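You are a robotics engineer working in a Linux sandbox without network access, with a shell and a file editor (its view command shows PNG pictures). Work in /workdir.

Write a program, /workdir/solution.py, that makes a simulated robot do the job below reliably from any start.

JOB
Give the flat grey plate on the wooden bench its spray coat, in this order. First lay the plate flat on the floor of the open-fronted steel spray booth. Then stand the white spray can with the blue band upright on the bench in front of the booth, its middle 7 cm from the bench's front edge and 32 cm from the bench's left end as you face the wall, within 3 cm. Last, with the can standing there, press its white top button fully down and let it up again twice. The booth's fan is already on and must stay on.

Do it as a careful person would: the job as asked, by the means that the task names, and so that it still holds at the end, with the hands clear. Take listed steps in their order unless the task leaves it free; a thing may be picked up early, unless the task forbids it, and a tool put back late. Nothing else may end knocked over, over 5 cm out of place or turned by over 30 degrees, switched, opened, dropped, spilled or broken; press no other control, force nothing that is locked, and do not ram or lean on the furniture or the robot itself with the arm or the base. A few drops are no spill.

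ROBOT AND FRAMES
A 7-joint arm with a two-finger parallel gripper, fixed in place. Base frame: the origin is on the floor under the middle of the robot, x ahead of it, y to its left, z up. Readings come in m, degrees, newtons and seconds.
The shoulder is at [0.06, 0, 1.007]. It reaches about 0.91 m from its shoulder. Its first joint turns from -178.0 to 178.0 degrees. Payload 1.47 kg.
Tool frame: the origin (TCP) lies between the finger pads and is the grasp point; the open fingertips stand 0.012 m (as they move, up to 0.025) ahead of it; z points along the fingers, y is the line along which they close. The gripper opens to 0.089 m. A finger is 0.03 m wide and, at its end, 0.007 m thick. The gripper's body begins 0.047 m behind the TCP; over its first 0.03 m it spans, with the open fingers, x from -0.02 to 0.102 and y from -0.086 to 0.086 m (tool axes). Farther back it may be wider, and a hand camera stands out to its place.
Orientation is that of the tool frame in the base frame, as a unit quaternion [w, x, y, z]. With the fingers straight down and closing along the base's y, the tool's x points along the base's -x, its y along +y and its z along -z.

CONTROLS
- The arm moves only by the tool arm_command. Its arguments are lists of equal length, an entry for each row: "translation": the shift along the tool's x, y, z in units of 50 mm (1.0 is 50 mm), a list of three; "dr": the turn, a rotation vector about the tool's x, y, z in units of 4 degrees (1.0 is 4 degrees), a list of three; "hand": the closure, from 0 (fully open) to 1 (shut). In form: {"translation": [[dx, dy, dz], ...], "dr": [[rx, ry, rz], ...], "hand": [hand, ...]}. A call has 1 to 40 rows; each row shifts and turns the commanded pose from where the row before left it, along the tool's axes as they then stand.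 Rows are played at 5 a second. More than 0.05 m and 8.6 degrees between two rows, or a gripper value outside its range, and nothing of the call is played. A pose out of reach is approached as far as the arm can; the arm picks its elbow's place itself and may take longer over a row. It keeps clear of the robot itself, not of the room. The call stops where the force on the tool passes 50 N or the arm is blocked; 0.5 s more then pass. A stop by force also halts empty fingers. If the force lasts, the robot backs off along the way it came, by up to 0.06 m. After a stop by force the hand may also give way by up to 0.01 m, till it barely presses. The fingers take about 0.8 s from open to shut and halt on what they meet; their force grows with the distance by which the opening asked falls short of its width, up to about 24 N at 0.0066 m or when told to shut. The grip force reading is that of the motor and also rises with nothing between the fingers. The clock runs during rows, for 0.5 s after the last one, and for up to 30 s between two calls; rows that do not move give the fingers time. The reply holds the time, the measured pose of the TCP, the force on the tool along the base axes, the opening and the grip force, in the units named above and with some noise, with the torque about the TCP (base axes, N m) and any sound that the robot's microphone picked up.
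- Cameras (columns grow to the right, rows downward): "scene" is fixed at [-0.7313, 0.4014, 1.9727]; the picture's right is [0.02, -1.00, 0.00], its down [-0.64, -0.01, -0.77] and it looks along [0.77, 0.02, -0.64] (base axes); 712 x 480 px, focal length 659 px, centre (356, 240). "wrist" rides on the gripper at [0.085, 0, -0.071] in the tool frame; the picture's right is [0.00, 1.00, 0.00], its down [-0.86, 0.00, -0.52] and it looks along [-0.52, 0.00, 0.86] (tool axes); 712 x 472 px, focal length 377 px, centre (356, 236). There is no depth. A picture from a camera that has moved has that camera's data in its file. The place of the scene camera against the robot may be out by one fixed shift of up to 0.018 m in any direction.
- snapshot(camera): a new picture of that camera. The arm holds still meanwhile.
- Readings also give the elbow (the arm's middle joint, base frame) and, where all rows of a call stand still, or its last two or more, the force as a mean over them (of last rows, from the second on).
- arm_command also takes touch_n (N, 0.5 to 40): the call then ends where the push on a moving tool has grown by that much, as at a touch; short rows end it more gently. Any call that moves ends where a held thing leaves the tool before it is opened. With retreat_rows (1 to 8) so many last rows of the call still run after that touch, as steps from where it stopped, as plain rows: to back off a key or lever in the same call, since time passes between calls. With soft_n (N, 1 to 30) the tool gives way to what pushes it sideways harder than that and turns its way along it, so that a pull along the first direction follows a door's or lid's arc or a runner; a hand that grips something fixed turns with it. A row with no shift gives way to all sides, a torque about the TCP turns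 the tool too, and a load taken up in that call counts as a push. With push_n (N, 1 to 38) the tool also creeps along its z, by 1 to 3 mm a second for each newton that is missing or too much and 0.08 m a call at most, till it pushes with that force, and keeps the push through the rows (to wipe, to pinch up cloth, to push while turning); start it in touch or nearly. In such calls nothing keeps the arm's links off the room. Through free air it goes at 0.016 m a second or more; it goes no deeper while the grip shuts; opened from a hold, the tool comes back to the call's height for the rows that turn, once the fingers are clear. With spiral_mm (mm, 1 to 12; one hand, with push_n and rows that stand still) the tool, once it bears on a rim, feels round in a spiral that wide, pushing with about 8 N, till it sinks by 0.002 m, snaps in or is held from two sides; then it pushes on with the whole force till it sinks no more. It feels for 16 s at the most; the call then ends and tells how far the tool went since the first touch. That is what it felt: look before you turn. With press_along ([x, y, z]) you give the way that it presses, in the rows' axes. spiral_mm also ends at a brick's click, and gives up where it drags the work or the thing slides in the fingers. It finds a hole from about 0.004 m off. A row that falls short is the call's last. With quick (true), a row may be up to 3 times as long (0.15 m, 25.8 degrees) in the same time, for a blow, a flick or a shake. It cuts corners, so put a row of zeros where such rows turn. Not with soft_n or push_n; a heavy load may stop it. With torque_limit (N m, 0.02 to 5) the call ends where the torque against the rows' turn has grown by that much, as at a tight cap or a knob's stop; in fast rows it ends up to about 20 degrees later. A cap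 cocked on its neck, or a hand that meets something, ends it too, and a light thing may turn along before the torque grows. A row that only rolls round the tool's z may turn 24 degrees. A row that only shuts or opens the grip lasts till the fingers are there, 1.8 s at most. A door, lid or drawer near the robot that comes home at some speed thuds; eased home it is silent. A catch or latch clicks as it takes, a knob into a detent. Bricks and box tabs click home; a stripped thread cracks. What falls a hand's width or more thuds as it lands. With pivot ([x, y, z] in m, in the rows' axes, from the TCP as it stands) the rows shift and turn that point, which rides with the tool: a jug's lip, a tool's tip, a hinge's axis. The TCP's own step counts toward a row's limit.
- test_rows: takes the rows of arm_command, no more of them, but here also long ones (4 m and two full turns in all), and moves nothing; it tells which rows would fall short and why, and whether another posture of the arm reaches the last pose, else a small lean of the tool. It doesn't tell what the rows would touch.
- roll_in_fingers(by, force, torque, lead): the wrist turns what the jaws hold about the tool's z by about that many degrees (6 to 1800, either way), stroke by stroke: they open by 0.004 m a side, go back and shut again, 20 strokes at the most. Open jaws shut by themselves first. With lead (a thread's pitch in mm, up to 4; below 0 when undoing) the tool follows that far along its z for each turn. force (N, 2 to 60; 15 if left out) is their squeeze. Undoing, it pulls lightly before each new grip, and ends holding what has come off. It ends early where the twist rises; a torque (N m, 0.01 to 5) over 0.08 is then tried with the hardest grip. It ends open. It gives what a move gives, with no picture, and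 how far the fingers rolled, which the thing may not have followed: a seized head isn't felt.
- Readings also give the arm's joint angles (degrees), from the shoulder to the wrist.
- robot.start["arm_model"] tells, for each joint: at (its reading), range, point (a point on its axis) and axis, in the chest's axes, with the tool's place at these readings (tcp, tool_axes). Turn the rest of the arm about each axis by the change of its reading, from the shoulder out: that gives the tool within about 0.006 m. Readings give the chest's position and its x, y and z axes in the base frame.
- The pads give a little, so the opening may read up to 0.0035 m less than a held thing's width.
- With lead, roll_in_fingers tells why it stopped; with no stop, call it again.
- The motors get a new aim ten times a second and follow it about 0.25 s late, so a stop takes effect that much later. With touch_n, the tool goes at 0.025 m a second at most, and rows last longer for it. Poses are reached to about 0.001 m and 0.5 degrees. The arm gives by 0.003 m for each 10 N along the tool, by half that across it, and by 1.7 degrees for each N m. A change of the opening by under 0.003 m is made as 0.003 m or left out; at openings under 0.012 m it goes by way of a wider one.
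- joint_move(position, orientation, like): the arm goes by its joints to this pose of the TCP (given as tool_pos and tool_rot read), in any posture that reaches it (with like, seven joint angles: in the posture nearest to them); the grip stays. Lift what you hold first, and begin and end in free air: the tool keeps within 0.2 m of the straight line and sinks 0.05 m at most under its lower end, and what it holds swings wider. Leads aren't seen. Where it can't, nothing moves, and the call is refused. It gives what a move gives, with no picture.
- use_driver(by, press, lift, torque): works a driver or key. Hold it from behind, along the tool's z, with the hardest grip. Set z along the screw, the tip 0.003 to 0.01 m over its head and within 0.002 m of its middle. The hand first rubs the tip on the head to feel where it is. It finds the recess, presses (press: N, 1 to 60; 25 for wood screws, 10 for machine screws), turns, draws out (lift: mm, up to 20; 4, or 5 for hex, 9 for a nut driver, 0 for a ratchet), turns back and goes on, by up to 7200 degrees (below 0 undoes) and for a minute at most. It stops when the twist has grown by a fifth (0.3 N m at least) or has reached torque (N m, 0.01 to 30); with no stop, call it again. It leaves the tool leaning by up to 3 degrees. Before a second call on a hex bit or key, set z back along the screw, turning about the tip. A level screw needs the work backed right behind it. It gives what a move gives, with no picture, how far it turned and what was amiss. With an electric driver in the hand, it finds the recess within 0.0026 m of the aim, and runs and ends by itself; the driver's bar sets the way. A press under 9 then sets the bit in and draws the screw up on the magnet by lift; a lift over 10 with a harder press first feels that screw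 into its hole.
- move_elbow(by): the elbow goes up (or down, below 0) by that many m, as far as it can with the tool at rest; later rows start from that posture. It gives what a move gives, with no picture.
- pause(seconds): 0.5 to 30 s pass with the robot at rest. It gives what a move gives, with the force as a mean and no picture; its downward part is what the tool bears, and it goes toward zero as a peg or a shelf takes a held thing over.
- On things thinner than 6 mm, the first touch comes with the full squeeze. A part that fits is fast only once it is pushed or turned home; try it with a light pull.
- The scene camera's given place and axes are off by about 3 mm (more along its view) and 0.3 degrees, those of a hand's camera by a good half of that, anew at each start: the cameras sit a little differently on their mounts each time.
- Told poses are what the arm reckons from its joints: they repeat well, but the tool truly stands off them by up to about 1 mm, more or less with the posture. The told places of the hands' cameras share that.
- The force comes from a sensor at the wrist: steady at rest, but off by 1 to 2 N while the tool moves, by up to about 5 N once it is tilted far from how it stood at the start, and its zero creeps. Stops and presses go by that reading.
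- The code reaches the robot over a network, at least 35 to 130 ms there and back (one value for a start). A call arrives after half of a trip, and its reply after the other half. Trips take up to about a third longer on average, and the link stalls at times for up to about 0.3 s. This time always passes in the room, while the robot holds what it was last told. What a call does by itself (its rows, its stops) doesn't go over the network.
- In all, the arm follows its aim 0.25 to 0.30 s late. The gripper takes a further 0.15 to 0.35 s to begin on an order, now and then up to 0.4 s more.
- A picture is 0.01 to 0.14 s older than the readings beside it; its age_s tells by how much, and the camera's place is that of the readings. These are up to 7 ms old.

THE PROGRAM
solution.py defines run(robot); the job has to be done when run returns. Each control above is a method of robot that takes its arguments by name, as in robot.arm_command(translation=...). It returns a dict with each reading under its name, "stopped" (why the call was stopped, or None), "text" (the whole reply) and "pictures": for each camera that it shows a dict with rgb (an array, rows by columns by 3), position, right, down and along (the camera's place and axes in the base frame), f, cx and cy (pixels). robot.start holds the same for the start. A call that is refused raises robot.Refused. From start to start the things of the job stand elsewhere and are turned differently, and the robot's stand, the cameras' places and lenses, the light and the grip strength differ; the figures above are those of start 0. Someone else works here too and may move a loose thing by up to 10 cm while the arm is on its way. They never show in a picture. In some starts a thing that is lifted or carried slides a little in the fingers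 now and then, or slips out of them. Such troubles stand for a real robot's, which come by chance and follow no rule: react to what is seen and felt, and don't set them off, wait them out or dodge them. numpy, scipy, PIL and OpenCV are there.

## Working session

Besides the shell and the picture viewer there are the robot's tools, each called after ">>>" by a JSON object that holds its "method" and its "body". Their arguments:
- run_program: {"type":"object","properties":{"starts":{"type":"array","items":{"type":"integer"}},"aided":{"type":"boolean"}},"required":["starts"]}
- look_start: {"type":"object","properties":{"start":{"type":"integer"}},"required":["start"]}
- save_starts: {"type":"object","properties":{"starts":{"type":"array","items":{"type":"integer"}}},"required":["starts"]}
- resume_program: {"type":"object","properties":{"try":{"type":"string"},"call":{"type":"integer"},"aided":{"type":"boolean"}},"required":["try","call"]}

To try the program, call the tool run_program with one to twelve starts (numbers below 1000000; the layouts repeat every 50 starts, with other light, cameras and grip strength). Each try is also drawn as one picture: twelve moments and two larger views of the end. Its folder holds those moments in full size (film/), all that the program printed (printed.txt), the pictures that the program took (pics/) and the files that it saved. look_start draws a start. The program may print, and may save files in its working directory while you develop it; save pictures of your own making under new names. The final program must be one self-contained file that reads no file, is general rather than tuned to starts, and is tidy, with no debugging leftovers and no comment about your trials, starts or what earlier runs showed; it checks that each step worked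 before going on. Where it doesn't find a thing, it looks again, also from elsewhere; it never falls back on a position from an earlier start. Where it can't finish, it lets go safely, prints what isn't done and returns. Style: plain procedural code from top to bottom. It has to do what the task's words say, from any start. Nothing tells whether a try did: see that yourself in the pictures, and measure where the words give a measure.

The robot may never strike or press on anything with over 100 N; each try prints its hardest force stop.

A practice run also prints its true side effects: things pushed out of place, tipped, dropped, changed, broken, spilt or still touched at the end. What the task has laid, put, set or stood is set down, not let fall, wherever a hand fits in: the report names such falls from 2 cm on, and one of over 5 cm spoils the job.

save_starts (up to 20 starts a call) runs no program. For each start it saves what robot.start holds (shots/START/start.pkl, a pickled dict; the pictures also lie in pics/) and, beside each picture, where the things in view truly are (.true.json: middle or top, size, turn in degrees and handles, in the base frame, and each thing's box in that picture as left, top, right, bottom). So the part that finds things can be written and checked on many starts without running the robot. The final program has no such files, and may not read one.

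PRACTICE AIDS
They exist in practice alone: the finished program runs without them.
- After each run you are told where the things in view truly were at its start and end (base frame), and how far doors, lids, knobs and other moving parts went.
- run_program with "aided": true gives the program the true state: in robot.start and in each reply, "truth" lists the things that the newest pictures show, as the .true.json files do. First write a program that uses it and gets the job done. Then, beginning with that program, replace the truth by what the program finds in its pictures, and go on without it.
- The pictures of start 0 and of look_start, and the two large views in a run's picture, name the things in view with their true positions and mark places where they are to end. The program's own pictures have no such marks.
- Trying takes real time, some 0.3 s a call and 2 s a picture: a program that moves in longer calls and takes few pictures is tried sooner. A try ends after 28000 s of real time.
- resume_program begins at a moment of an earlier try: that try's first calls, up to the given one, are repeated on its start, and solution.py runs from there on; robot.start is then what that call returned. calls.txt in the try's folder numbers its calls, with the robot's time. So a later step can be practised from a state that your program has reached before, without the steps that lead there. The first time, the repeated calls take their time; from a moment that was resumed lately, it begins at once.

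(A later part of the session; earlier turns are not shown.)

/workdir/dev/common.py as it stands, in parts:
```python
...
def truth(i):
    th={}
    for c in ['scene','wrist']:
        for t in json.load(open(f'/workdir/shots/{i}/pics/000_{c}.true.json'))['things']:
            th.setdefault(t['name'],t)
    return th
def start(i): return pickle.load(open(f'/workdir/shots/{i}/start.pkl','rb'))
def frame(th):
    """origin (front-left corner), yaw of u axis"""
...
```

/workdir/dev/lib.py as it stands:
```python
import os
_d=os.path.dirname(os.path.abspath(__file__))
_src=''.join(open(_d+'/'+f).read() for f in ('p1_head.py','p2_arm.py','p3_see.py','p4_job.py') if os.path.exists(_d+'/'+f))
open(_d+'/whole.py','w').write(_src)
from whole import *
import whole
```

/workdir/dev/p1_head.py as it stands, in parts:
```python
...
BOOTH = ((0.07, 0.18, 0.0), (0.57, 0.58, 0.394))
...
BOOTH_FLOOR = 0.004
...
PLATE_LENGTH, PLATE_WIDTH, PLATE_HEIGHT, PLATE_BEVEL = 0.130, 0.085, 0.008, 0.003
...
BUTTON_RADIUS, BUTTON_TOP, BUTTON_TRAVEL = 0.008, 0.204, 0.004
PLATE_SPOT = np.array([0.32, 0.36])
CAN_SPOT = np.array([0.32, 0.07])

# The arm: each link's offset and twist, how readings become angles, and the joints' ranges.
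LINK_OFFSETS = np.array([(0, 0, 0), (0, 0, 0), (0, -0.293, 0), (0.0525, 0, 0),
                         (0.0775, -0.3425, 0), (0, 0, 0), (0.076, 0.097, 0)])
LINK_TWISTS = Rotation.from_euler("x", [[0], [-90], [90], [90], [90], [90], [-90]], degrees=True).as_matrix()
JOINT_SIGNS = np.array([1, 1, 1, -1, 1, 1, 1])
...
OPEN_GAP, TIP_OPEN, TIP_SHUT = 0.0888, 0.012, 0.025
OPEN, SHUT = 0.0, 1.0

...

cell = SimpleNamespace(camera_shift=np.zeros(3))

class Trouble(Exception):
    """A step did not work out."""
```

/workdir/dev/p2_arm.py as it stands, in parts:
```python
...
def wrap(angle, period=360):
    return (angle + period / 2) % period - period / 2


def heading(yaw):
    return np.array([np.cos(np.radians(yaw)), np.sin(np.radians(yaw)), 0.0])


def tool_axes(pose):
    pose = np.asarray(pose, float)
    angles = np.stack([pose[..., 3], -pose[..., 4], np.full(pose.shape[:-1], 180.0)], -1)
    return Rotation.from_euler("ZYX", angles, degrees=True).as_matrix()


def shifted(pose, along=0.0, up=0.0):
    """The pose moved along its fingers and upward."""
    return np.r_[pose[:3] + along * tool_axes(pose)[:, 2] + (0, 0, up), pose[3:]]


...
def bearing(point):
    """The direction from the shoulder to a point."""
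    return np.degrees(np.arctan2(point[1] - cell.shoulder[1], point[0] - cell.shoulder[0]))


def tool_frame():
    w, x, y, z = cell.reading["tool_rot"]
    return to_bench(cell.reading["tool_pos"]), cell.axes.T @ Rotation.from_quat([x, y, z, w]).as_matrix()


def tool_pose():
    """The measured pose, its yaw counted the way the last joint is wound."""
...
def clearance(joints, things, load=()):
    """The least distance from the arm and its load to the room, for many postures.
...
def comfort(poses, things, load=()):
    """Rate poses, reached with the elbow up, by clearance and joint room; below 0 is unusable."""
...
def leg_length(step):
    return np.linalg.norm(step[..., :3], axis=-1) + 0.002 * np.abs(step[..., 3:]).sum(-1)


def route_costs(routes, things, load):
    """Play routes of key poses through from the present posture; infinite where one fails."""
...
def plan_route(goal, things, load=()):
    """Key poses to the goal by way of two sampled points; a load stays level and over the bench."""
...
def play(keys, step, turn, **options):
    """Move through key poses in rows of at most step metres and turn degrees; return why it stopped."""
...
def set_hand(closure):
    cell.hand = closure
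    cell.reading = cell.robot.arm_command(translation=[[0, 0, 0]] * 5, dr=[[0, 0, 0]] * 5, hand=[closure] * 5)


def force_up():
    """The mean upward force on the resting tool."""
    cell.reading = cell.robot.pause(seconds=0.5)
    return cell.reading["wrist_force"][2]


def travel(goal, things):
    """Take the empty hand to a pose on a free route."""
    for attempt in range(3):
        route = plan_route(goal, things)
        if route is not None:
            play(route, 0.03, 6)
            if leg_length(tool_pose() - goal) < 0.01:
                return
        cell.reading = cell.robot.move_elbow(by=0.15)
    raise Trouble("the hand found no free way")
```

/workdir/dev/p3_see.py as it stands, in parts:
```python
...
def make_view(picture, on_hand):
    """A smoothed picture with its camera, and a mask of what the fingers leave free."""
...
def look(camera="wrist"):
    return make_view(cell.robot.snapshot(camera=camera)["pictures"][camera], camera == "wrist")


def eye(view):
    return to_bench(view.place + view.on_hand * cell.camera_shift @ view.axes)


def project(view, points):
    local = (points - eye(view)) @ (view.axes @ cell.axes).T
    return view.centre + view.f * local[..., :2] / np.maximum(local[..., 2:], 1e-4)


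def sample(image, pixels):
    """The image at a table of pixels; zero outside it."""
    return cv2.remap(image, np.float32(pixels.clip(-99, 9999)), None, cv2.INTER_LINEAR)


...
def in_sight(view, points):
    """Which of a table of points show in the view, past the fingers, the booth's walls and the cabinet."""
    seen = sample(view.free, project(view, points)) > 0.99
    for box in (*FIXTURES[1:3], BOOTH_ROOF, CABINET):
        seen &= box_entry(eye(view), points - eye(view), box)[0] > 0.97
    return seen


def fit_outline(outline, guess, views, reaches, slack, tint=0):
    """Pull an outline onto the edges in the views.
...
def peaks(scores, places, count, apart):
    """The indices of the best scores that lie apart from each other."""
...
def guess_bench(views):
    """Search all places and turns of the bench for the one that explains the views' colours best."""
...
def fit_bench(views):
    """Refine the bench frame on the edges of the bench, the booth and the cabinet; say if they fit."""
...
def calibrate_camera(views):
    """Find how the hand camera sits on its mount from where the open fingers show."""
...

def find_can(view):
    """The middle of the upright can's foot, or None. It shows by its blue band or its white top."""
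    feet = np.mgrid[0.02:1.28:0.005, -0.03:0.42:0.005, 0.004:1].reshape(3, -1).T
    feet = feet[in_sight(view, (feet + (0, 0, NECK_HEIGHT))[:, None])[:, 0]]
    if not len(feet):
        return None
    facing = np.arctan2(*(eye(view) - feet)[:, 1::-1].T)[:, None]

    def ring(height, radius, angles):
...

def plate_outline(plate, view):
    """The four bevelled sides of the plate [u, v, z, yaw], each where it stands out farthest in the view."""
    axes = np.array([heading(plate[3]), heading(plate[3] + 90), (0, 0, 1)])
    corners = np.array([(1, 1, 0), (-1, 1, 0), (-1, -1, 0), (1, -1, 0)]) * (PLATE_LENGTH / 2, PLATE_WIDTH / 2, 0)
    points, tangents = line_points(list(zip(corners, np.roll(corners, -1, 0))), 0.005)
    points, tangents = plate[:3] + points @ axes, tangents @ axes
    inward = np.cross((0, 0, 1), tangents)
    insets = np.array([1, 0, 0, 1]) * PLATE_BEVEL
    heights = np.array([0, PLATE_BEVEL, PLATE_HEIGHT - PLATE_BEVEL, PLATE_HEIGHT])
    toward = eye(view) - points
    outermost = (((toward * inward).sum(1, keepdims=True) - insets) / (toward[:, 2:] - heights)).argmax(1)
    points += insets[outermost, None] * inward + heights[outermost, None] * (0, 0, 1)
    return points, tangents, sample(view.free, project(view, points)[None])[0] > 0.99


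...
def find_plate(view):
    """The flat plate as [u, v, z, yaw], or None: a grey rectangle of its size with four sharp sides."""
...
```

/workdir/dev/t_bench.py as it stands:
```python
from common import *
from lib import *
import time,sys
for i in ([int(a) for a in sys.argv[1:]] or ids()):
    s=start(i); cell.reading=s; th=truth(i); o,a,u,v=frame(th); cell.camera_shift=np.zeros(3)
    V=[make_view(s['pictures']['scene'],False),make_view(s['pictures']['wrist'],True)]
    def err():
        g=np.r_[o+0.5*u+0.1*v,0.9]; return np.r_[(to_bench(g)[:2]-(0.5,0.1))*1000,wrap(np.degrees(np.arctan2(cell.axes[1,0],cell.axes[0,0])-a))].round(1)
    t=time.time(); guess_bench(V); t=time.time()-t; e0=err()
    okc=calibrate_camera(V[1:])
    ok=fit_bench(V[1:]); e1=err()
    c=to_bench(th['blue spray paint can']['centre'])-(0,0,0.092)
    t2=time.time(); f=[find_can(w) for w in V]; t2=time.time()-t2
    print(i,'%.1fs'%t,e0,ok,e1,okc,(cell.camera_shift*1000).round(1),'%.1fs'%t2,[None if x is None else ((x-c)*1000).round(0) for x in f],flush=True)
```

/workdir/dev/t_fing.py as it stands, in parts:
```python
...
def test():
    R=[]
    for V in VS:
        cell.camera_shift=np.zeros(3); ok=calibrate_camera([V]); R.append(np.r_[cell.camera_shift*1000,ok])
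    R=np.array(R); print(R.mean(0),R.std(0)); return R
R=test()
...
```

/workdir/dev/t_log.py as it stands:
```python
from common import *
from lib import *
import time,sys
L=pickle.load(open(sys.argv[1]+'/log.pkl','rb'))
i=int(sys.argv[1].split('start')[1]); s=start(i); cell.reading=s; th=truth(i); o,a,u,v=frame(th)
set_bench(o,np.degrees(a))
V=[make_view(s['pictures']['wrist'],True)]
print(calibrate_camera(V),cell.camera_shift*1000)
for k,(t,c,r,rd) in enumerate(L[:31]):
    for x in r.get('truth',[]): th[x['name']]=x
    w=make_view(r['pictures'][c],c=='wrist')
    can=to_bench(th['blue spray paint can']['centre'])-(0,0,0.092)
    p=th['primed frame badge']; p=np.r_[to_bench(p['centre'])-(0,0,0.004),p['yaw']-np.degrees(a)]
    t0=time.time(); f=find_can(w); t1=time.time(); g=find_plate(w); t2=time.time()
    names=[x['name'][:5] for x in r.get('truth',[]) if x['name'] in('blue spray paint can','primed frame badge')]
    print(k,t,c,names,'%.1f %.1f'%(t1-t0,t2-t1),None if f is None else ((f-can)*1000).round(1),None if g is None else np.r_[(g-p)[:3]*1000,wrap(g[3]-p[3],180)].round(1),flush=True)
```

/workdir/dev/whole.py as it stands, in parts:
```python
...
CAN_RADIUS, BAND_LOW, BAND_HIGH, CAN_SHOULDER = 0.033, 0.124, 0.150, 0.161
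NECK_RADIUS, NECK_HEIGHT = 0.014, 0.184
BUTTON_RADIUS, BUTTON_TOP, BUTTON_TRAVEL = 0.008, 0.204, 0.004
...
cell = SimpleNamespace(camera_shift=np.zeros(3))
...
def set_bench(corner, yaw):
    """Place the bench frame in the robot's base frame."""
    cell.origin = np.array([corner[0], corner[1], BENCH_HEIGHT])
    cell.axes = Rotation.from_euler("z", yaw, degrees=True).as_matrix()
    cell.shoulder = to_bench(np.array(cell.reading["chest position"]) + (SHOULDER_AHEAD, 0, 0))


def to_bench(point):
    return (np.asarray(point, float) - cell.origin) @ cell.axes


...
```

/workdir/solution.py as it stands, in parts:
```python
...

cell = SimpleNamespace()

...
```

```bash
cd /workdir/dev; cat > t_dbg.py <<'E'
from common import *
from lib import *
import time,sys,whole
L=pickle.load(open(sys.argv[1]+'/log.pkl','rb'))
i=int(sys.argv[1].split('start')[1]); s=start(i); cell.reading=s; th=truth(i); o,a,u,v=frame(th)
set_bench(o,np.degrees(a))
calibrate_camera([make_view(s['pictures']['wrist'],True)])
fo=whole.fit_outline
def f2(outline,guess,*a,**k):
    r=fo(outline,guess,*a,**k); print('   ',np.array(guess),r,a[1]); return r
whole.fit_outline=f2
for k in sys.argv[2:]:
    t,c,r,rd=L[int(k)]
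    for x in r.get('truth',[]): th[x['name']]=x
    w=make_view(r['pictures'][c],c=='wrist')
    can=to_bench(th['blue spray paint can']['centre'])-(0,0,0.092); print(t,can)
    find_can(w)
E
python t_dbg.py ../runs/004_start15 2 4 26
```

```text
can_near [0.8666 0.0962 0.008 ]
    [0.865 0.095 0.004] (array([0.8664, 0.0962, 0.0326]), np.float64(0.14814814814814814), np.int64(108)) (19, 11, 4)
    [0.855 0.06  0.004] (array([0.8556, 0.0584, 0.0055]), np.float64(0.3561643835616438), np.int64(73)) (17, 10, 4)
    [0.93  0.075 0.004] (array([0.9286, 0.0762, 0.0102]), np.float64(0.19626168224299065), np.int64(107)) (15, 9, 4)
can_shut [0.8673 0.097  0.008 ]
    [0.865 0.1   0.004] (array([0.8668, 0.0993, 0.0075]), np.float64(0.23076923076923078), np.int64(65)) (24, 14, 4)
can_carried [0.3193 0.0708 0.013 ]
    [0.32  0.075 0.004] (array([0.3202, 0.0728, 0.0059]), np.float64(0.24324324324324326), np.int64(74)) (24, 14, 4)
    [0.3   0.03  0.004] (array([0.2998, 0.0327, 0.0102]), np.float64(0.22727272727272727), np.int64(66)) (22, 13, 4)
```

```bash
cd /workdir/dev; python - <<'E'
s=open('p3_see.py').read()
a=s.index("def find_can"); b=s.index("def plate_outline")
s=s[:a]+'''def can_ring(view, feet, height, radius, angles):
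    """The colours on a ring round each of many supposed cans, at angles from the side that faces the camera."""
    angles = np.arctan2(*(eye(view) - feet)[:, 1::-1].T)[:, None] + np.radians(angles)
    ring = np.stack([radius * np.cos(angles), radius * np.sin(angles), np.full(angles.shape, height)], 2)
    return sample(view.image, project(view, feet[:, None] + ring))


def band_scores(view, feet):
    """How well a blue band of the right height shows over each foot."""
    heights = (BAND_LOW - 0.012, BAND_LOW + 0.005, BAND_HIGH - 0.005, BAND_HIGH + 0.01)
    colours = np.array([can_ring(view, feet, height, CAN_RADIUS, np.arange(-60, 61, 15)) for height in heights])
    return (-1, 1, 1, -1) @ (colours[..., 2] > 1.15 * colours[..., :2].max(3) + 4).mean(2)


def neck_scores(view, feet, margin):
    """How well a white neck on a darker shoulder shows over each foot."""
    around = np.arange(0, 360, 20)
    white = np.minimum(can_ring(view, feet, BUTTON_TOP, 0.003, around),
                       can_ring(view, feet, NECK_HEIGHT, NECK_RADIUS - margin, around))
    dark = can_ring(view, feet, NECK_HEIGHT - margin, NECK_RADIUS + margin, around)
    return np.log((white[..., 2] + 30) / (dark[..., 2] + 30)).mean(1)


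def find_can(view):
    """The middle of the upright can's foot, or None. It shows by its blue band or its white top."""
    feet = np.mgrid[0:1.3:0.005, -0.03:0.42:0.005, 0.004:1].reshape(3, -1).T
    feet = feet[in_sight(view, (feet + (0, 0, NECK_HEIGHT))[:, None])[:, 0]]
    if not len(feet):
        return None
    band, neck = band_scores(view, feet), neck_scores(view, feet, 0.004)
    guesses = [feet[k] for k in peaks(band, feet, 2, 0.03) if band[k] > 0.5]
    for k in peaks(neck, feet, 4 * view.on_hand, 0.02):
        nearby = feet[k] + 0.001 * np.mgrid[-6:7, -6:7, 0:1].reshape(3, -1).T
        guesses.append(nearby[neck_scores(view, nearby, 0.0015).argmax()])
    fits = []
    for foot in guesses:
        reach = int(np.clip(0.005 * view.f / np.linalg.norm(eye(view) - foot - (0, 0, NECK_HEIGHT)), 4, 12))
        slack = np.array([0.01, 0.01, 0.003 if view.on_hand else 0.0002])
        fits.append(fit_outline(can_outline, foot, [view], (reach, reach // 2 + 2, 4), slack))
    fits = [fit for fit in fits if fit[1] > 0.55 and fit[2] > 50 and -0.012 < fit[0][2] < 0.025]
    return max(fits, key=lambda fit: fit[1] * fit[2])[0] if fits else None


'''+s[b:]
open('p3_see.py','w').write(s)
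E
python t_log.py ../runs/004_start15 | grep -v "None None"; python t_bench.py | cut -d']' -f4- | tr '\n' ';'
```

```text
True [-1.1483 -0.0989  0.9961]
1 can_pre wrist ['prime', 'blue '] 0.1 0.5 [ 0.2  0.3 -0.1] [ 0.5 -1.3  0.1  1.1]
2 can_near wrist ['prime', 'blue '] 0.2 0.5 [ 0.3  0.1 -1.1] None
5 can_lift wrist ['prime', 'blue '] 0.2 0.4 [-0.3 -0.3 -0.7] None
7 can_carried wrist ['prime', 'blue '] 0.2 0.4 [ 0.1  0.2 -0.3] None
9 can_back wrist ['prime', 'blue '] 0.2 0.4 [ 0.  -0.4  0.2] None
10 plate_hover wrist ['prime', 'blue '] 0.0 0.3 None [ 0.6 -0.1  0.9  0.2]
11 plate_low wrist ['prime', 'blue '] 0.0 0.2 None [ 0.6 -0.1  0.6  0.2]
13 plate_shut wrist ['prime', 'blue '] 0.0 0.2 None [ 0.8 -0.2  0.5  0.3]
15 plate_lift scene ['prime', 'blue '] 0.2 1.1 [ 32.2 -13.5   4. ] None
17 plate_open wrist ['prime', 'blue '] 0.0 0.3 None [ 0.2 -0.5 -1.6  0.5]
18 plate_up wrist ['prime', 'blue '] 0.0 0.3 None [ 2.  -3.2 -2.5  0.5]
19 plate_up2 wrist ['prime', 'blue '] 0.0 0.3 None [0.3 0.5 0.6 0.6]
20 can_pre wrist ['prime', 'blue '] 0.2 0.4 [-0.1 -0.3  0.2] None
21 can_near wrist ['prime', 'blue '] 0.2 0.4 [-0.3 -0.1 -1.5] None
24 can_lift wrist ['prime', 'blue '] 0.2 0.4 [-0.  -0.  -1.1] None
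25 can_lift scene ['prime', 'blue '] 0.2 1.0 None [14.7 -7.9 -0.   0.2]
26 can_carried wrist ['prime', 'blue '] 0.2 0.4 [0.9 0.1 0.4] None
28 can_back wrist ['prime', 'blue '] 0.1 0.4 [ 0.8 -0.7  0.9] None
29 press_over wrist ['prime', 'blue '] 0.2 0.6 [ 0.  -0.3 -0.4] [ 3.9 -1.1 -1.7  0.7]
30 press_shut wrist ['prime', 'blue '] 0.2 0.6 [ 0.2 -0.4 -0.4] [ 5.8 -1.5 -3.9  0.5]
 0.4s [array([-2., -3., -4.]), array([ 1.,  1., -1.])]; 0.4s [array([-1., -3., -4.]), None]; 0.4s [array([ -1., -10.,  -4.]), array([ 3.,  2., -3.])]; 0.4s [array([-2., -2., -4.]), None]; 0.4s [array([ 5., -7., -4.]), array([ 5., -0., -3.])]; 0.4s [array([ 0., -2., -4.]), array([ 5.,  3., -5.])]; 0.4s [array([-7., -5., -4.]), array([ 0., -0., -0.])]; 0.4s [array([-1., -9., -4.]), array([ 2.,  5., -5.])]; 0.4s [array([  4., -11.,  -4.]), None]; 0.4s [array([ 4., -8., -4.]), None]; 0.4s [array([ 6., -4., -4.]), array([ 0.,  1., -0.])]; 0.4s [array([ -0., -12.,  -4.]), None]; 0.3s [array([ 4.,  3., -4.]), None]; 0.4s [array([ 9.,  7., -4.]), None]; 0.4s [array([-0., -1., -4.]), array([-0., -1.,  1.])]; 0.5s [array([ 8., -7., -4.]), None]; 0.4s [array([-1.,  8., -4.]), array([ 0.,  0., -2.])]; 0.4s [array([-11.,  -7.,  -4.]), array([-1., -0., -1.])]; 0.4s [array([-10.,   4.,  -4.]), array([ 4.,  4., -5.])]; 0.4s [array([ 3.,  1., -4.]), array([ 6.,  2., -4.])]; 0.3s [None, None]; 0.3s [None, None]; 0.4s [array([ 10., -13.,  -4.]), array([ 2.,  3., -2.])]; 0.3s [array([-6., -3., -4.]), None]; 0.3s [None, None]; 0.3s [array([ 7., -4., -4.]), None]; 0.4s [array([ 7., -6., -4.]), array([ 4.,  6., -4.])]; 0.3s [array([ 4., -5., -4.]), None]; 0.4s [array([ 5., -7., -4.]), array([ 5.,  4., -5.])]; 0.4s [array([ 12., -40.,  -4.]), array([ 2.,  4., -4.])];
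```

```bash
cd /workdir/dev; python - <<'E'
s=open('p1_head.py').read()
s=s.replace("""CAN_SPOT = np.array([0.32, 0.07])
""","""CAN_SPOT = np.array([0.32, 0.07])
PARKING = np.array([0.09, 0.085])
SURVEY_STOPS = (0.25, 0.6, 0.95)
CARRY_HEIGHT = 0.017
TRIES = 8
""")
s=s.replace("PLATE_SPOT = np.array([0.32, 0.36])","PLATE_SPOT = np.array([0.33, 0.355])")
s=s.replace("OPEN, SHUT = 0.0, 1.0","OPEN, PLATE_CLOSURE, CAN_CLOSURE, SHUT = 0.0, 0.15, 0.40, 1.0")
s=s.replace("cell = SimpleNamespace(camera_shift=np.zeros(3))","cell = SimpleNamespace()")
open('p1_head.py','w').write(s)
s=open('p2_arm.py').read()
a=s.index("def travel(")
s=s[:a]+'''def raise_elbow():
    cell.reading = cell.robot.move_elbow(by=0.15)


def way_is_free(keys, things, load=()):
    return np.isfinite(route_costs(np.array([[tool_pose(), *keys]]), things, load)[0])


def ranked(poses, ratings, liking):
    """The few best of the usable poses, by comfort and liking."""
    order = np.argsort(-(ratings + liking))
    return np.asarray(poses)[order[ratings[order] > 0][:4]]


def first_route(goals, things, load=()):
    """A route to the first goal that has one, if need be with the elbow raised; else None."""
    for _ in range(2):
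        for goal in goals:
            route = plan_route(goal, things, load)
            if route is not None:
                return route
        raise_elbow()
    return None


def travel(goals, things):
    """Take the empty hand on a free route to one of the goals, and return that one."""
    for _ in range(3):
        route = first_route(goals, things)
        if route is None:
            break
        play(route, 0.03, 6)
        raise_elbow()
        if leg_length(tool_pose() - route[-1]) < 0.01:
            return route[-1]
    raise Trouble("the hand found no free way")


'''
open('p2_arm.py','w').write(s)
s=open('common.py').read()
open('lib.py','a').write("cell.camera_shift=np.zeros(3)\n")
E
cat > p4_job.py <<'E'
# ---------------------------------------------------------------- looking round

def apart(first, second):
    return np.linalg.norm(first[:2] - second[:2])


def obstacles():
    """The loose things that the empty hand has to keep off."""
    return cell.clutter + ([] if cell.can is None else [(cell.can, cell.can + (0, 0, 0.175), CAN_RADIUS)])


def survey(u):
    """Look down on a stretch of the bench from above everything that stands on it."""
    poses = np.array([(u + aside, v, 0.3, yaw, lean) for aside in (-0.08, 0, 0.08) for v in (-0.07, 0)
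                      for yaw in range(45, 136, 15) for lean in (28, 42)])
    liking = 0.0005 * poses[:, 4] + 0.1 * poses[:, 1] - 0.1 * np.abs(poses[:, 0] - u) - 0.0002 * np.abs(poses[:, 3] - 90)
    travel(ranked(poses, comfort(poses, obstacles()), liking), obstacles())
    return look()


def seek(finder, near, name):
    """Look for a thing from here, then from along the bench, nearest first, then with the scene camera."""
    found = finder(look())
    for u in sorted(SURVEY_STOPS, key=lambda stop: abs(stop - near[0])):
        if found is None:
            found = finder(survey(u))
    if found is None:
        found = finder(look("scene"))
    if found is None:
        raise Trouble(f"the {name} is nowhere to be seen")
    return found


def get_bearings():
    """Find the bench, sharpen it from above, and note where the can and the plate show."""
    scene, views = look("scene"), [look()]
    calibrate_camera(views)
    for turn in (70, -140, 0):
        guess_bench([scene] + views)
        if fit_bench(views):
            break
        play([tool_pose() + (0, 0, 0, turn, 0)], 0.03, 6)
        views.append(look())
    else:
        raise Trouble("the bench is nowhere to be seen")
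    cell.can = find_can(scene)
    views += [survey(SURVEY_STOPS[0]), survey(SURVEY_STOPS[-1])]
    cell.camera_shift = np.zeros(3)
    if not (calibrate_camera(views) and fit_bench(views)):
        raise Trouble("the bench does not look as expected")
    sightings = [can for can in map(find_can, [scene] + views) if can is not None]
    cell.can = sightings[-1] if sightings else seek(find_can, (SURVEY_STOPS[1], 0), "can")


# ---------------------------------------------------------------- carrying

def as_load(points, radius):
    """Balls round points of a held thing, in the tool frame."""
    place, axes = tool_frame()
    return [(7, (point - place) @ axes, radius) for point in points]


def grip_and_lift(closure, width, rise):
    """Close on a thing and lift it; return the force on the empty hand, or None if nothing came up."""
    empty = force_up()
    set_hand(closure)
    if abs(cell.reading["finger_gap"] - width) > 0.004:
        return None
    if play([shifted(tool_pose(), up=rise)], 0.004, 4) or empty - force_up() < 0.6:
        return None
    return empty


def carry(goals, things, load, empty):
    """Carry the load low over the bench, a stretch at a time, as long as the hand still bears it."""
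    gap, weight = cell.reading["finger_gap"], empty - force_up()
    route = first_route(goals, things, load)
    if route is None:
        return
    for first, last in zip([tool_pose(), *route], route):
        count = int(np.ceil(leg_length(last - first) / 0.15 - 0.02))
        for k in range(1, count + 1):
            stopped = play([first + (last - first) * k / count], 0.012, 3)
            if stopped or empty - force_up() < weight / 2 or abs(cell.reading["finger_gap"] - gap) > 0.002:
                return


def set_down():
    """Lower the hand until what it holds is borne from below, and open."""
    if cell.reading["finger_gap"] > OPEN_GAP * (1 - cell.hand) + 0.004:
        play([shifted(tool_pose(), up=-CARRY_HEIGHT - 0.01)], 0.002, 4, touch_n=3)
    set_hand(OPEN)


# ---------------------------------------------------------------- the can

def can_grip(foot, yaw, lean):
    """The slanted grip on the can's band, with the top passing between the palm and the camera."""
    return shifted(np.r_[foot[:2], np.clip(foot[2], 0, CARRY_HEIGHT) + 0.132, yaw, lean], along=-0.009)


def backed_off(grip):
    """The pose behind a grip on the can from which the fingers clear its top."""
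    return shifted(grip, along=-0.105 / np.cos(np.radians(grip[4])))


def reach_can():
    """Bring the open fingers round the can; say whether it stood still meanwhile."""
    turns = np.arange(-120, 121, 15)
    grips = np.array([can_grip(cell.can, bearing(cell.can) + turn, lean) for lean in (35, 48) for turn in turns])
    overs = np.array([backed_off(grip) for grip in grips])
    ratings = np.minimum(comfort(grips, cell.clutter), comfort(overs, obstacles()))
    liking = -0.00005 * np.abs(grips[:, 3] - bearing(cell.can)) - 0.0006 * grips[:, 4]
    over = travel(ranked(overs, ratings, liking), obstacles())
    for back, allowed in ((0.07, 0.02), (0.0, 0.005)):
        expected, here = cell.can, tool_pose()
        cell.can = find_can(look())
        if cell.can is None or apart(cell.can, expected) > allowed:
            play([over], 0.015, 4)
            cell.can = seek(find_can, expected, "can")
            return False
        grip = can_grip(cell.can, *over[3:])
        keys = [shifted(grip, along=-0.07), shifted(grip, along=-back)]
        if not way_is_free(keys, cell.clutter) or play(keys, 0.012, 4):
            play([here, over], 0.015, 4)
            return False
    return True


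def move_can(spot, tolerance, keep_off=()):
    """Stand the can on a spot, taking it anew until it is seen to stand there."""
    for _ in range(TRIES):
        if apart(cell.can, spot) < tolerance:
            return
        if not reach_can():
            continue
        rise = CARRY_HEIGHT - np.clip(cell.can[2], 0, PLATE_HEIGHT)
        load = as_load([cell.can + (0, 0, height) for height in (0.03, 0.09, 0.15)], CAN_RADIUS)
        empty = grip_and_lift(CAN_CLOSURE, 2 * CAN_RADIUS, rise)
        if empty is not None:
            here = tool_pose()
            yaws = bearing(spot) + np.arange(-120, 121, 15)
            goals = np.array([can_grip(np.r_[spot, CARRY_HEIGHT], yaw, here[4]) for yaw in yaws])
            lows = [shifted(goal, up=-CARRY_HEIGHT) for goal in goals]
            ratings = np.minimum(comfort(lows, cell.clutter, load), comfort([backed_off(low) for low in lows], []))
            liking = -0.00005 * np.abs(yaws - bearing(spot)) - 0.00003 * np.abs(yaws - here[3])
            carry(ranked(goals, ratings, liking), cell.clutter + list(keep_off), load, empty)
        set_down()
        cell.can = np.r_[shifted(tool_pose(), along=0.009)[:2], 0]
        play([backed_off(tool_pose())], 0.015, 4)
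        cell.can = seek(find_can, cell.can, "can")
    if apart(cell.can, spot) > tolerance:
        raise Trouble("the can could not be brought to its place")


# ---------------------------------------------------------------- the plate

def floor_under(point):
    inside = BOOTH[0][0] < point[0] < BOOTH[1][0] and point[1] > BOOTH[0][1] - 0.02
    return BOOTH_FLOOR if inside else 0.0


def plate_grip(plate, yaw, lean):
    """The grip across the plate's width with the fingertips on the ground; yaw picks one of the two ways round."""
    tips = TIP_OPEN * np.cos(np.radians(lean)) + 0.015 * abs(np.sin(np.radians(lean)))
    return np.r_[plate[:2], floor_under(plate) + tips, yaw + wrap(plate[3] - yaw, 180), lean]


def plate_load(grip):
    """Balls round the corners of the plate held in that grip, in the tool frame."""
    corners = [length * heading(grip[3]) + width * heading(grip[3] + 90)
               for length in (-0.055, 0.055) for width in (-0.033, 0.033)]
    return [(7, corner @ tool_axes(grip), 0.012) for corner in corners]


def booth_poses(grip):
    """The best poses in which to lay the plate, held in that grip, into the booth, and the best one's comfort."""
    yaws = bearing(PLATE_SPOT) + np.arange(-165, 166, 15)
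    poses = np.array([(*PLATE_SPOT, grip[2] - floor_under(grip) + CARRY_HEIGHT, yaw, grip[4]) for yaw in yaws])
    ratings = comfort(poses, obstacles(), plate_load(grip))
    return ranked(poses, ratings, -0.00005 * np.abs(yaws - 90)), ratings.max()


def reach_plate():
    """Bring the open fingers down on both sides of the plate; return that grip, or None."""
    grips = [plate_grip(cell.plate, bearing(cell.plate) + turn, lean) for turn in (0, 180, -180) for lean in (0, 10, -10)]
    rise = 0.05 if floor_under(cell.plate) else 0.13
    overs = np.array([shifted(grip, up=rise) for grip in grips])
    ratings = np.min([comfort(grips, obstacles()), comfort(overs, obstacles()),
                      [booth_poses(grip)[1] for grip in grips]], 0)
    liking = -0.00003 * np.abs(overs[:, 3] - bearing(cell.plate)) - 0.0008 * np.abs(overs[:, 4])
    over = travel(ranked(overs, ratings, liking), obstacles())
    for height, allowed in ((0.02, 0.02), (0.02, 0.006), (None, 0.003)):
        expected = cell.plate
        cell.plate = find_plate(look())
        if cell.plate is None or apart(cell.plate, expected) > allowed or abs(wrap(cell.plate[3] - expected[3], 180)) > 8:
            play([over], 0.015, 4)
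            cell.plate = seek(find_plate, expected, "plate")
            return None
        grip = plate_grip(cell.plate, *over[3:])
        keys = [np.r_[grip[:2], tool_pose()[2], grip[3:]], shifted(grip, up=height or 0)]
        if not way_is_free(keys, obstacles()):
            play([over], 0.015, 4)
            return None
        if height:
            play(keys, 0.012, 4)
    play(keys[:1], 0.002, 1)
    play([shifted(grip, up=-0.005)], 0.002, 4, touch_n=3)
    if tool_pose()[2] > grip[2] + 0.0035:
        play([shifted(grip, up=0.05)], 0.01, 4)
        return None
    play([shifted(tool_pose(), up=0.002)], 0.002, 4)
    return grip


def plate_is_laid():
    return apart(cell.plate, PLATE_SPOT) < 0.03


def lay_plate():
    """Lay the plate on the booth's floor, taking it anew until it is seen to lie there."""
    for _ in range(TRIES):
        if plate_is_laid():
            return
        grip = reach_plate()
        if grip is None:
            continue
        empty = grip_and_lift(PLATE_CLOSURE, PLATE_WIDTH, CARRY_HEIGHT - floor_under(grip))
        if empty is not None:
            carry(booth_poses(grip)[0], obstacles(), plate_load(grip), empty)
        set_down()
        play([shifted(tool_pose(), up=0.04)], 0.006, 4)
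        cell.plate = seek(find_plate, tool_pose(), "plate")
    if not plate_is_laid():
        raise Trouble("the plate could not be brought into the booth")


# ---------------------------------------------------------------- the button

def hover_over_button():
    """Hold the fingers straight over the button of the can, once that is seen to stand on its spot."""
    for _ in range(TRIES):
        move_can(CAN_SPOT, 0.015)
        expected, yaws = cell.can, bearing(cell.can) + np.arange(-120, 121, 15)
        lows = np.array([(*cell.can[:2], BUTTON_TOP + TIP_SHUT - 0.01, yaw, 0) for yaw in yaws])
        overs = lows + (0, 0, 0.05, 0, 0)
        ratings = np.minimum(comfort(lows, []), comfort(overs, obstacles()))
        over = travel(ranked(overs, ratings, -0.00005 * np.abs(yaws - bearing(cell.can))), obstacles())
        cell.can = seek(find_can, expected, "can")
        if apart(cell.can, tool_pose()) < 0.006 and apart(cell.can, CAN_SPOT) < 0.02:
            return np.r_[cell.can[:2], over[2:]]
    raise Trouble("the can does not stay on its spot")


def push_button(over):
    """Push the button down step by step until it sinks no more, and let it up; say if it went all the way."""
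    top = BUTTON_TOP + TIP_SHUT
    above = np.r_[over[:2], top + 0.004, over[3:]]
    play([over, above], 0.01, 4)
    play([above], 0.01, 4)
    empty, depth = force_up(), top - tool_pose()[2]
    for _ in range(16):
        cell.reading = cell.robot.arm_command(translation=[[0, 0, 0.05], [0, 0, 0], [0, 0, 0]],
                                              dr=[[0, 0, 0]] * 3, hand=[SHUT] * 3)
        before, depth, push = depth, top - tool_pose()[2], cell.reading["wrist_force"][2] - empty
        bottomed = depth > 0.7 * BUTTON_TRAVEL and depth - before < 0.00025 and push > 15
        if bottomed or push > 39 or depth > 2.5 * BUTTON_TRAVEL or cell.reading["stopped"]:
            break
    play([shifted(over, up=0.02)], 0.005, 4)
    return 0.7 * BUTTON_TRAVEL < depth < 2.5 * BUTTON_TRAVEL and push > 15


def spray():
    """Press the button fully down and let it up again, twice."""
    presses = 0
    for _ in range(4):
        over = hover_over_button()
        set_hand(SHUT)
        presses += push_button(over)
        set_hand(OPEN)
        if presses == 2:
            return
    raise Trouble(f"the button went fully down {presses} times only")


# ---------------------------------------------------------------- the job

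def let_go():
    """Set down whatever is held and draw the hand back."""
    if cell.hand in (PLATE_CLOSURE, CAN_CLOSURE):
        set_down()
    if hasattr(cell, "origin"):
        away = shifted(tool_pose(), along=-0.08)
        if way_is_free([away], []):
            play([away], 0.01, 4)


def run(robot):
    cell.robot, cell.reading, cell.hand = robot, robot.start, OPEN
    cell.camera_shift, cell.can, cell.clutter = np.zeros(3), None, []
    to_do = ["lay the plate in the booth", "stand the can on its spot", "press the button twice"]
    try:
        get_bearings()
        cell.plate = cell.can
        move_can(PARKING, 0.05, keep_off=[(np.r_[CAN_SPOT, 0], np.r_[CAN_SPOT, 0.05], 0.005)])
        cell.plate = seek(find_plate, cell.plate, "plate")
        lay_plate()
        to_do.pop(0)
        move_can(CAN_SPOT, 0.015)
        to_do.pop(0)
        spray()
        to_do.pop(0)
        if apart(seek(find_can, CAN_SPOT, "can"), CAN_SPOT) > 0.03:
            raise Trouble("the can has left its spot")
        survey(SURVEY_STOPS[1])
        print("Done: the plate lies in the booth, the can stands on its spot, and its button was pressed twice.")
    except (Trouble, robot.Refused) as trouble:
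        let_go()
        print(f"Stopped because {trouble}. Not done: {'; '.join(to_do) or 'the final check'}.")
E
cat > dbg.py <<'E'


# ---- development wrapper
import pickle, time, traceback
np.set_printoptions(precision=4, suppress=True, linewidth=200)
LOG = []
class Proxy:
    def __init__(self, robot):
        self.r, self.start, self.Refused = robot, robot.start, robot.Refused
        self.th = {t['name']: t for t in robot.start.get('truth', [])}
        self.n = 0
    def __getattr__(self, name):
        def call(**k):
            r = getattr(self.r, name)(**k); self.n += 1
            who = '>'.join(f.name for f in traceback.extract_stack()[-6:-1] if f.name not in ('wrapped', 'run', 'job', '<module>'))
            if name == 'snapshot':
                p = dict(r['pictures'][k['camera']])
                LOG.append((who, k['camera'], dict(pictures={k['camera']: p}, truth=r.get('truth', [])), dict(cell.reading, pictures=None),
                            dict(origin=getattr(cell, 'origin', None), axes=getattr(cell, 'axes', None), shift=cell.camera_shift)))
                s = ''
                for t in r.get('truth', []):
                    self.th[t['name']] = t
                    if hasattr(cell, 'origin') and t['name'][:5] in ('blue ', 'prime', 'box o'):
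                        s += f" | {t['name'][:5]} {to_bench(t['centre']).round(3)} yaw {wrap(t['yaw'] - np.degrees(np.arctan2(cell.axes[1, 0], cell.axes[0, 0])), 180):.0f} tilt {t['tilt']}"
                    if t['name'] == 'spray can button': s += f" btn {t.get('now')}"
                print(f'#{self.n} PIC {len(LOG) - 1} {k["camera"]} {who}{s}')
            else:
                old = cell.reading; cell.reading = r
                pose = tool_pose() if hasattr(cell, 'origin') else None
                gap = clearance(np.array([r['joint angles']], float), [])[0] if pose is not None else 0
                cell.reading = old
                print(f'#{self.n} {name[:5]} {who} t{r["clock"]} {pose} J{np.int32(r["joint angles"])} F{r["wrist_force"]} M{r["moment"]} g{r["finger_gap"]}/{r["finger_force"]} c{gap:.3f}',
                      ('STOP ' + r['stopped'][:70]) if r['stopped'] else '', 'REACH' if 'out of reach' in r['text'] and name != 'move_elbow' else '',
                      [l for l in r['text'].split('\n') if 'sound' in l.lower() or 'heard' in l.lower()] or '')
            return r
        return call
def _trace(name):
    f = globals()[name]
    def wrapped(*a, **k):
        t = time.process_time(); r = f(*a, **k)
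        print(f'   {name} ({time.process_time() - t:.1f}s) ->', str(r).replace('\n', ''))
        return r
    globals()[name] = wrapped
for _n in ('find_can', 'find_plate', 'plan_route', 'fit_bench', 'calibrate_camera', 'reach_can', 'reach_plate', 'push_button', 'grip_and_lift'):
    _trace(_n)
job = run
def run(robot):
    p = Proxy(robot)
    try:
        job(p)
    finally:
        if 'spray booth floor' in p.th and hasattr(cell, 'origin'):
            b = p.th['spray booth floor']
            print('FRAME error at can spot', (to_bench(np.array(b['top']) - 0.29 * heading(b['yaw'] + 90))[:2] - CAN_SPOT) * 1000)
        pickle.dump(LOG, open('log.pkl', 'wb'))
E
cat > mk.sh <<'E'
#!/bin/sh
cd /workdir/dev
if [ "$1" = final ]; then cat p1_head.py p2_arm.py p3_see.py p4_job.py > ../solution.py; else cat p1_head.py p2_arm.py p3_see.py p4_job.py dbg.py > ../solution.py; fi
python -m pyflakes ../solution.py 2>/dev/null; python -c "import ast;ast.parse(open('../solution.py').read())"
E
chmod +x mk.sh; tail -c 200 p3_see.py | cat -A | tail -3; printf '\n\n' >> p3_see.py; ./mk.sh; df -h /workdir | tail -1
```

```text
    return max(fits, key=lambda fit: fit[1] * fit[2])[0] if fits else None$
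$
$
/dev/vda        252G  1.6G   80G   2% /
```

>>> {"method": "run_program", "body": {"starts": [0,15], "aided": true}}

```text
start 0: the program crashed; ended at 0 s after 2 calls; force stops 0; side effects: none; picture: runs/005_start0/film.png
truly, at the start (base frame, m): primed frame badge middle [0.254, 0.299, 0.904], turned 88.0 degrees; spray booth floor top [0.311, 0.665, 0.904], turned -45.0 degrees; blue spray paint can middle [0.232, 0.34, 1.0], turned 178.0 degrees; spray can button middle [0.232, 0.34, 1.104], slid to -0.0 (shut 0.0, open 0.004); spray booth fan switch middle [0.233, 0.473, 1.34], turned to 90.0 degrees (shut 0.0, open 90.0)
truly, at the end (base frame, m): primed frame badge middle [0.254, 0.299, 0.904], turned 88.0 degrees; spray booth floor top [0.311, 0.665, 0.904], turned -45.0 degrees; blue spray paint can middle [0.232, 0.34, 1.0], turned 178.0 degrees; spray can button middle [0.232, 0.34, 1.104], slid to -0.0 (shut 0.0, open 0.004); spray booth fan switch middle [0.233, 0.473, 1.34], turned to 90.0 degrees (shut 0.0, open 90.0)
truly, parts that move: spray can button slides from 0 (shut) to 4 (open) mm: -0 at the start, -0 to -0 on the way, -0 at the end; spray booth fan switch turns from 0 (shut) to 90 (open) degrees: 90 at the start, 90 to 90 on the way, 90 at the end
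#1 PIC 0 scene get_bearings>look btn -0.0
#2 PIC 1 wrist get_bearings>look btn -0.0
Traceback (most recent call last):
  File "solution.py", line 1032, in run
    job(p)
    ~~~^^^
  File "solution.py", line 966, in run
    get_bearings()
    ~~~~~~~~~~~~^^
  File "solution.py", line 700, in get_bearings
    calibrate_camera(views)
    ~~~~~~~~~~~~~~~~^^^^^^^
  File "solution.py", line 1022, in wrapped
    t = time.process_time(); r = f(*a, **k)
                                 ~^^^^^^^^^
  File "solution.py", line 535, in calibrate_camera
    shift, share, _ = fit_outline(outline, (0, 0, 0), views, (18, 8, 4), np.full(3, 0.003))
                      ~~~~~~~~~~~^^^^^^^^^^^^^^^^^^^^^^^^^^^^^^^^^^^^^^^^^^^^^^^^^^^^^^^^^^
  File "solution.py", line 424, in fit_outline
    points, tangents, shown = outline(values, view)
                              ~~~~~~~^^^^^^^^^^^^^^
  File "solution.py", line 531, in outline
    to_room = view.axes @ cell.axes
                          ^^^^^^^^^
AttributeError: 'types.SimpleNamespace' object has no attribute 'axes'

start 15: the program crashed; ended at 0 s after 2 calls; force stops 0; side effects: none; picture: runs/005_start15/film.png
truly, at the start (base frame, m): primed frame badge middle [0.622, -0.072, 0.904], turned 121.0 degrees; spray booth floor top [0.382, 0.523, 0.904], turned -45.0 degrees; blue spray paint can middle [0.582, -0.05, 1.0], turned -149.0 degrees; paint bench top top [0.576, 0.251, 0.9], turned 45.0 degrees; spray can button middle [0.582, -0.05, 1.104], slid to -0.0 (shut 0.0, open 0.004); spray booth fan switch middle [0.303, 0.331, 1.34], turned to 90.0 degrees (shut 0.0, open 90.0)
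truly, at the end (base frame, m): primed frame badge middle [0.622, -0.072, 0.904], turned 121.0 degrees; spray booth floor top [0.382, 0.523, 0.904], turned -45.0 degrees; blue spray paint can middle [0.582, -0.05, 1.0], turned -149.0 degrees; paint bench top top [0.576, 0.251, 0.9], turned 45.0 degrees; spray can button middle [0.582, -0.05, 1.104], slid to -0.0 (shut 0.0, open 0.004); spray booth fan switch middle [0.303, 0.331, 1.34], turned to 90.0 degrees (shut 0.0, open 90.0)
truly, parts that move: spray can button slides from 0 (shut) to 4 (open) mm: -0 at the start, -0 to -0 on the way, -0 at the end; spray booth fan switch turns from 0 (shut) to 90 (open) degrees: 90 at the start, 90 to 90 on the way, 90 at the end
#1 PIC 0 scene get_bearings>look btn -0.0
#2 PIC 1 wrist get_bearings>look btn -0.0
Traceback (most recent call last):
  File "solution.py", line 1032, in run
    job(p)
    ~~~^^^
  File "solution.py", line 966, in run
    get_bearings()
    ~~~~~~~~~~~~^^
  File "solution.py", line 700, in get_bearings
    calibrate_camera(views)
    ~~~~~~~~~~~~~~~~^^^^^^^
  File "solution.py", line 1022, in wrapped
    t = time.process_time(); r = f(*a, **k)
                                 ~^^^^^^^^^
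  File "solution.py", line 535, in calibrate_camera
    shift, share, _ = fit_outline(outline, (0, 0, 0), views, (18, 8, 4), np.full(3, 0.003))
                      ~~~~~~~~~~~^^^^^^^^^^^^^^^^^^^^^^^^^^^^^^^^^^^^^^^^^^^^^^^^^^^^^^^^^^
  File "solution.py", line 424, in fit_outline
    points, tangents, shown = outline(values, view)
                              ~~~~~~~^^^^^^^^^^^^^^
  File "solution.py", line 531, in outline
    to_room = view.axes @ cell.axes
                          ^^^^^^^^^
AttributeError: 'types.SimpleNamespace' object has no attribute 'axes'
```

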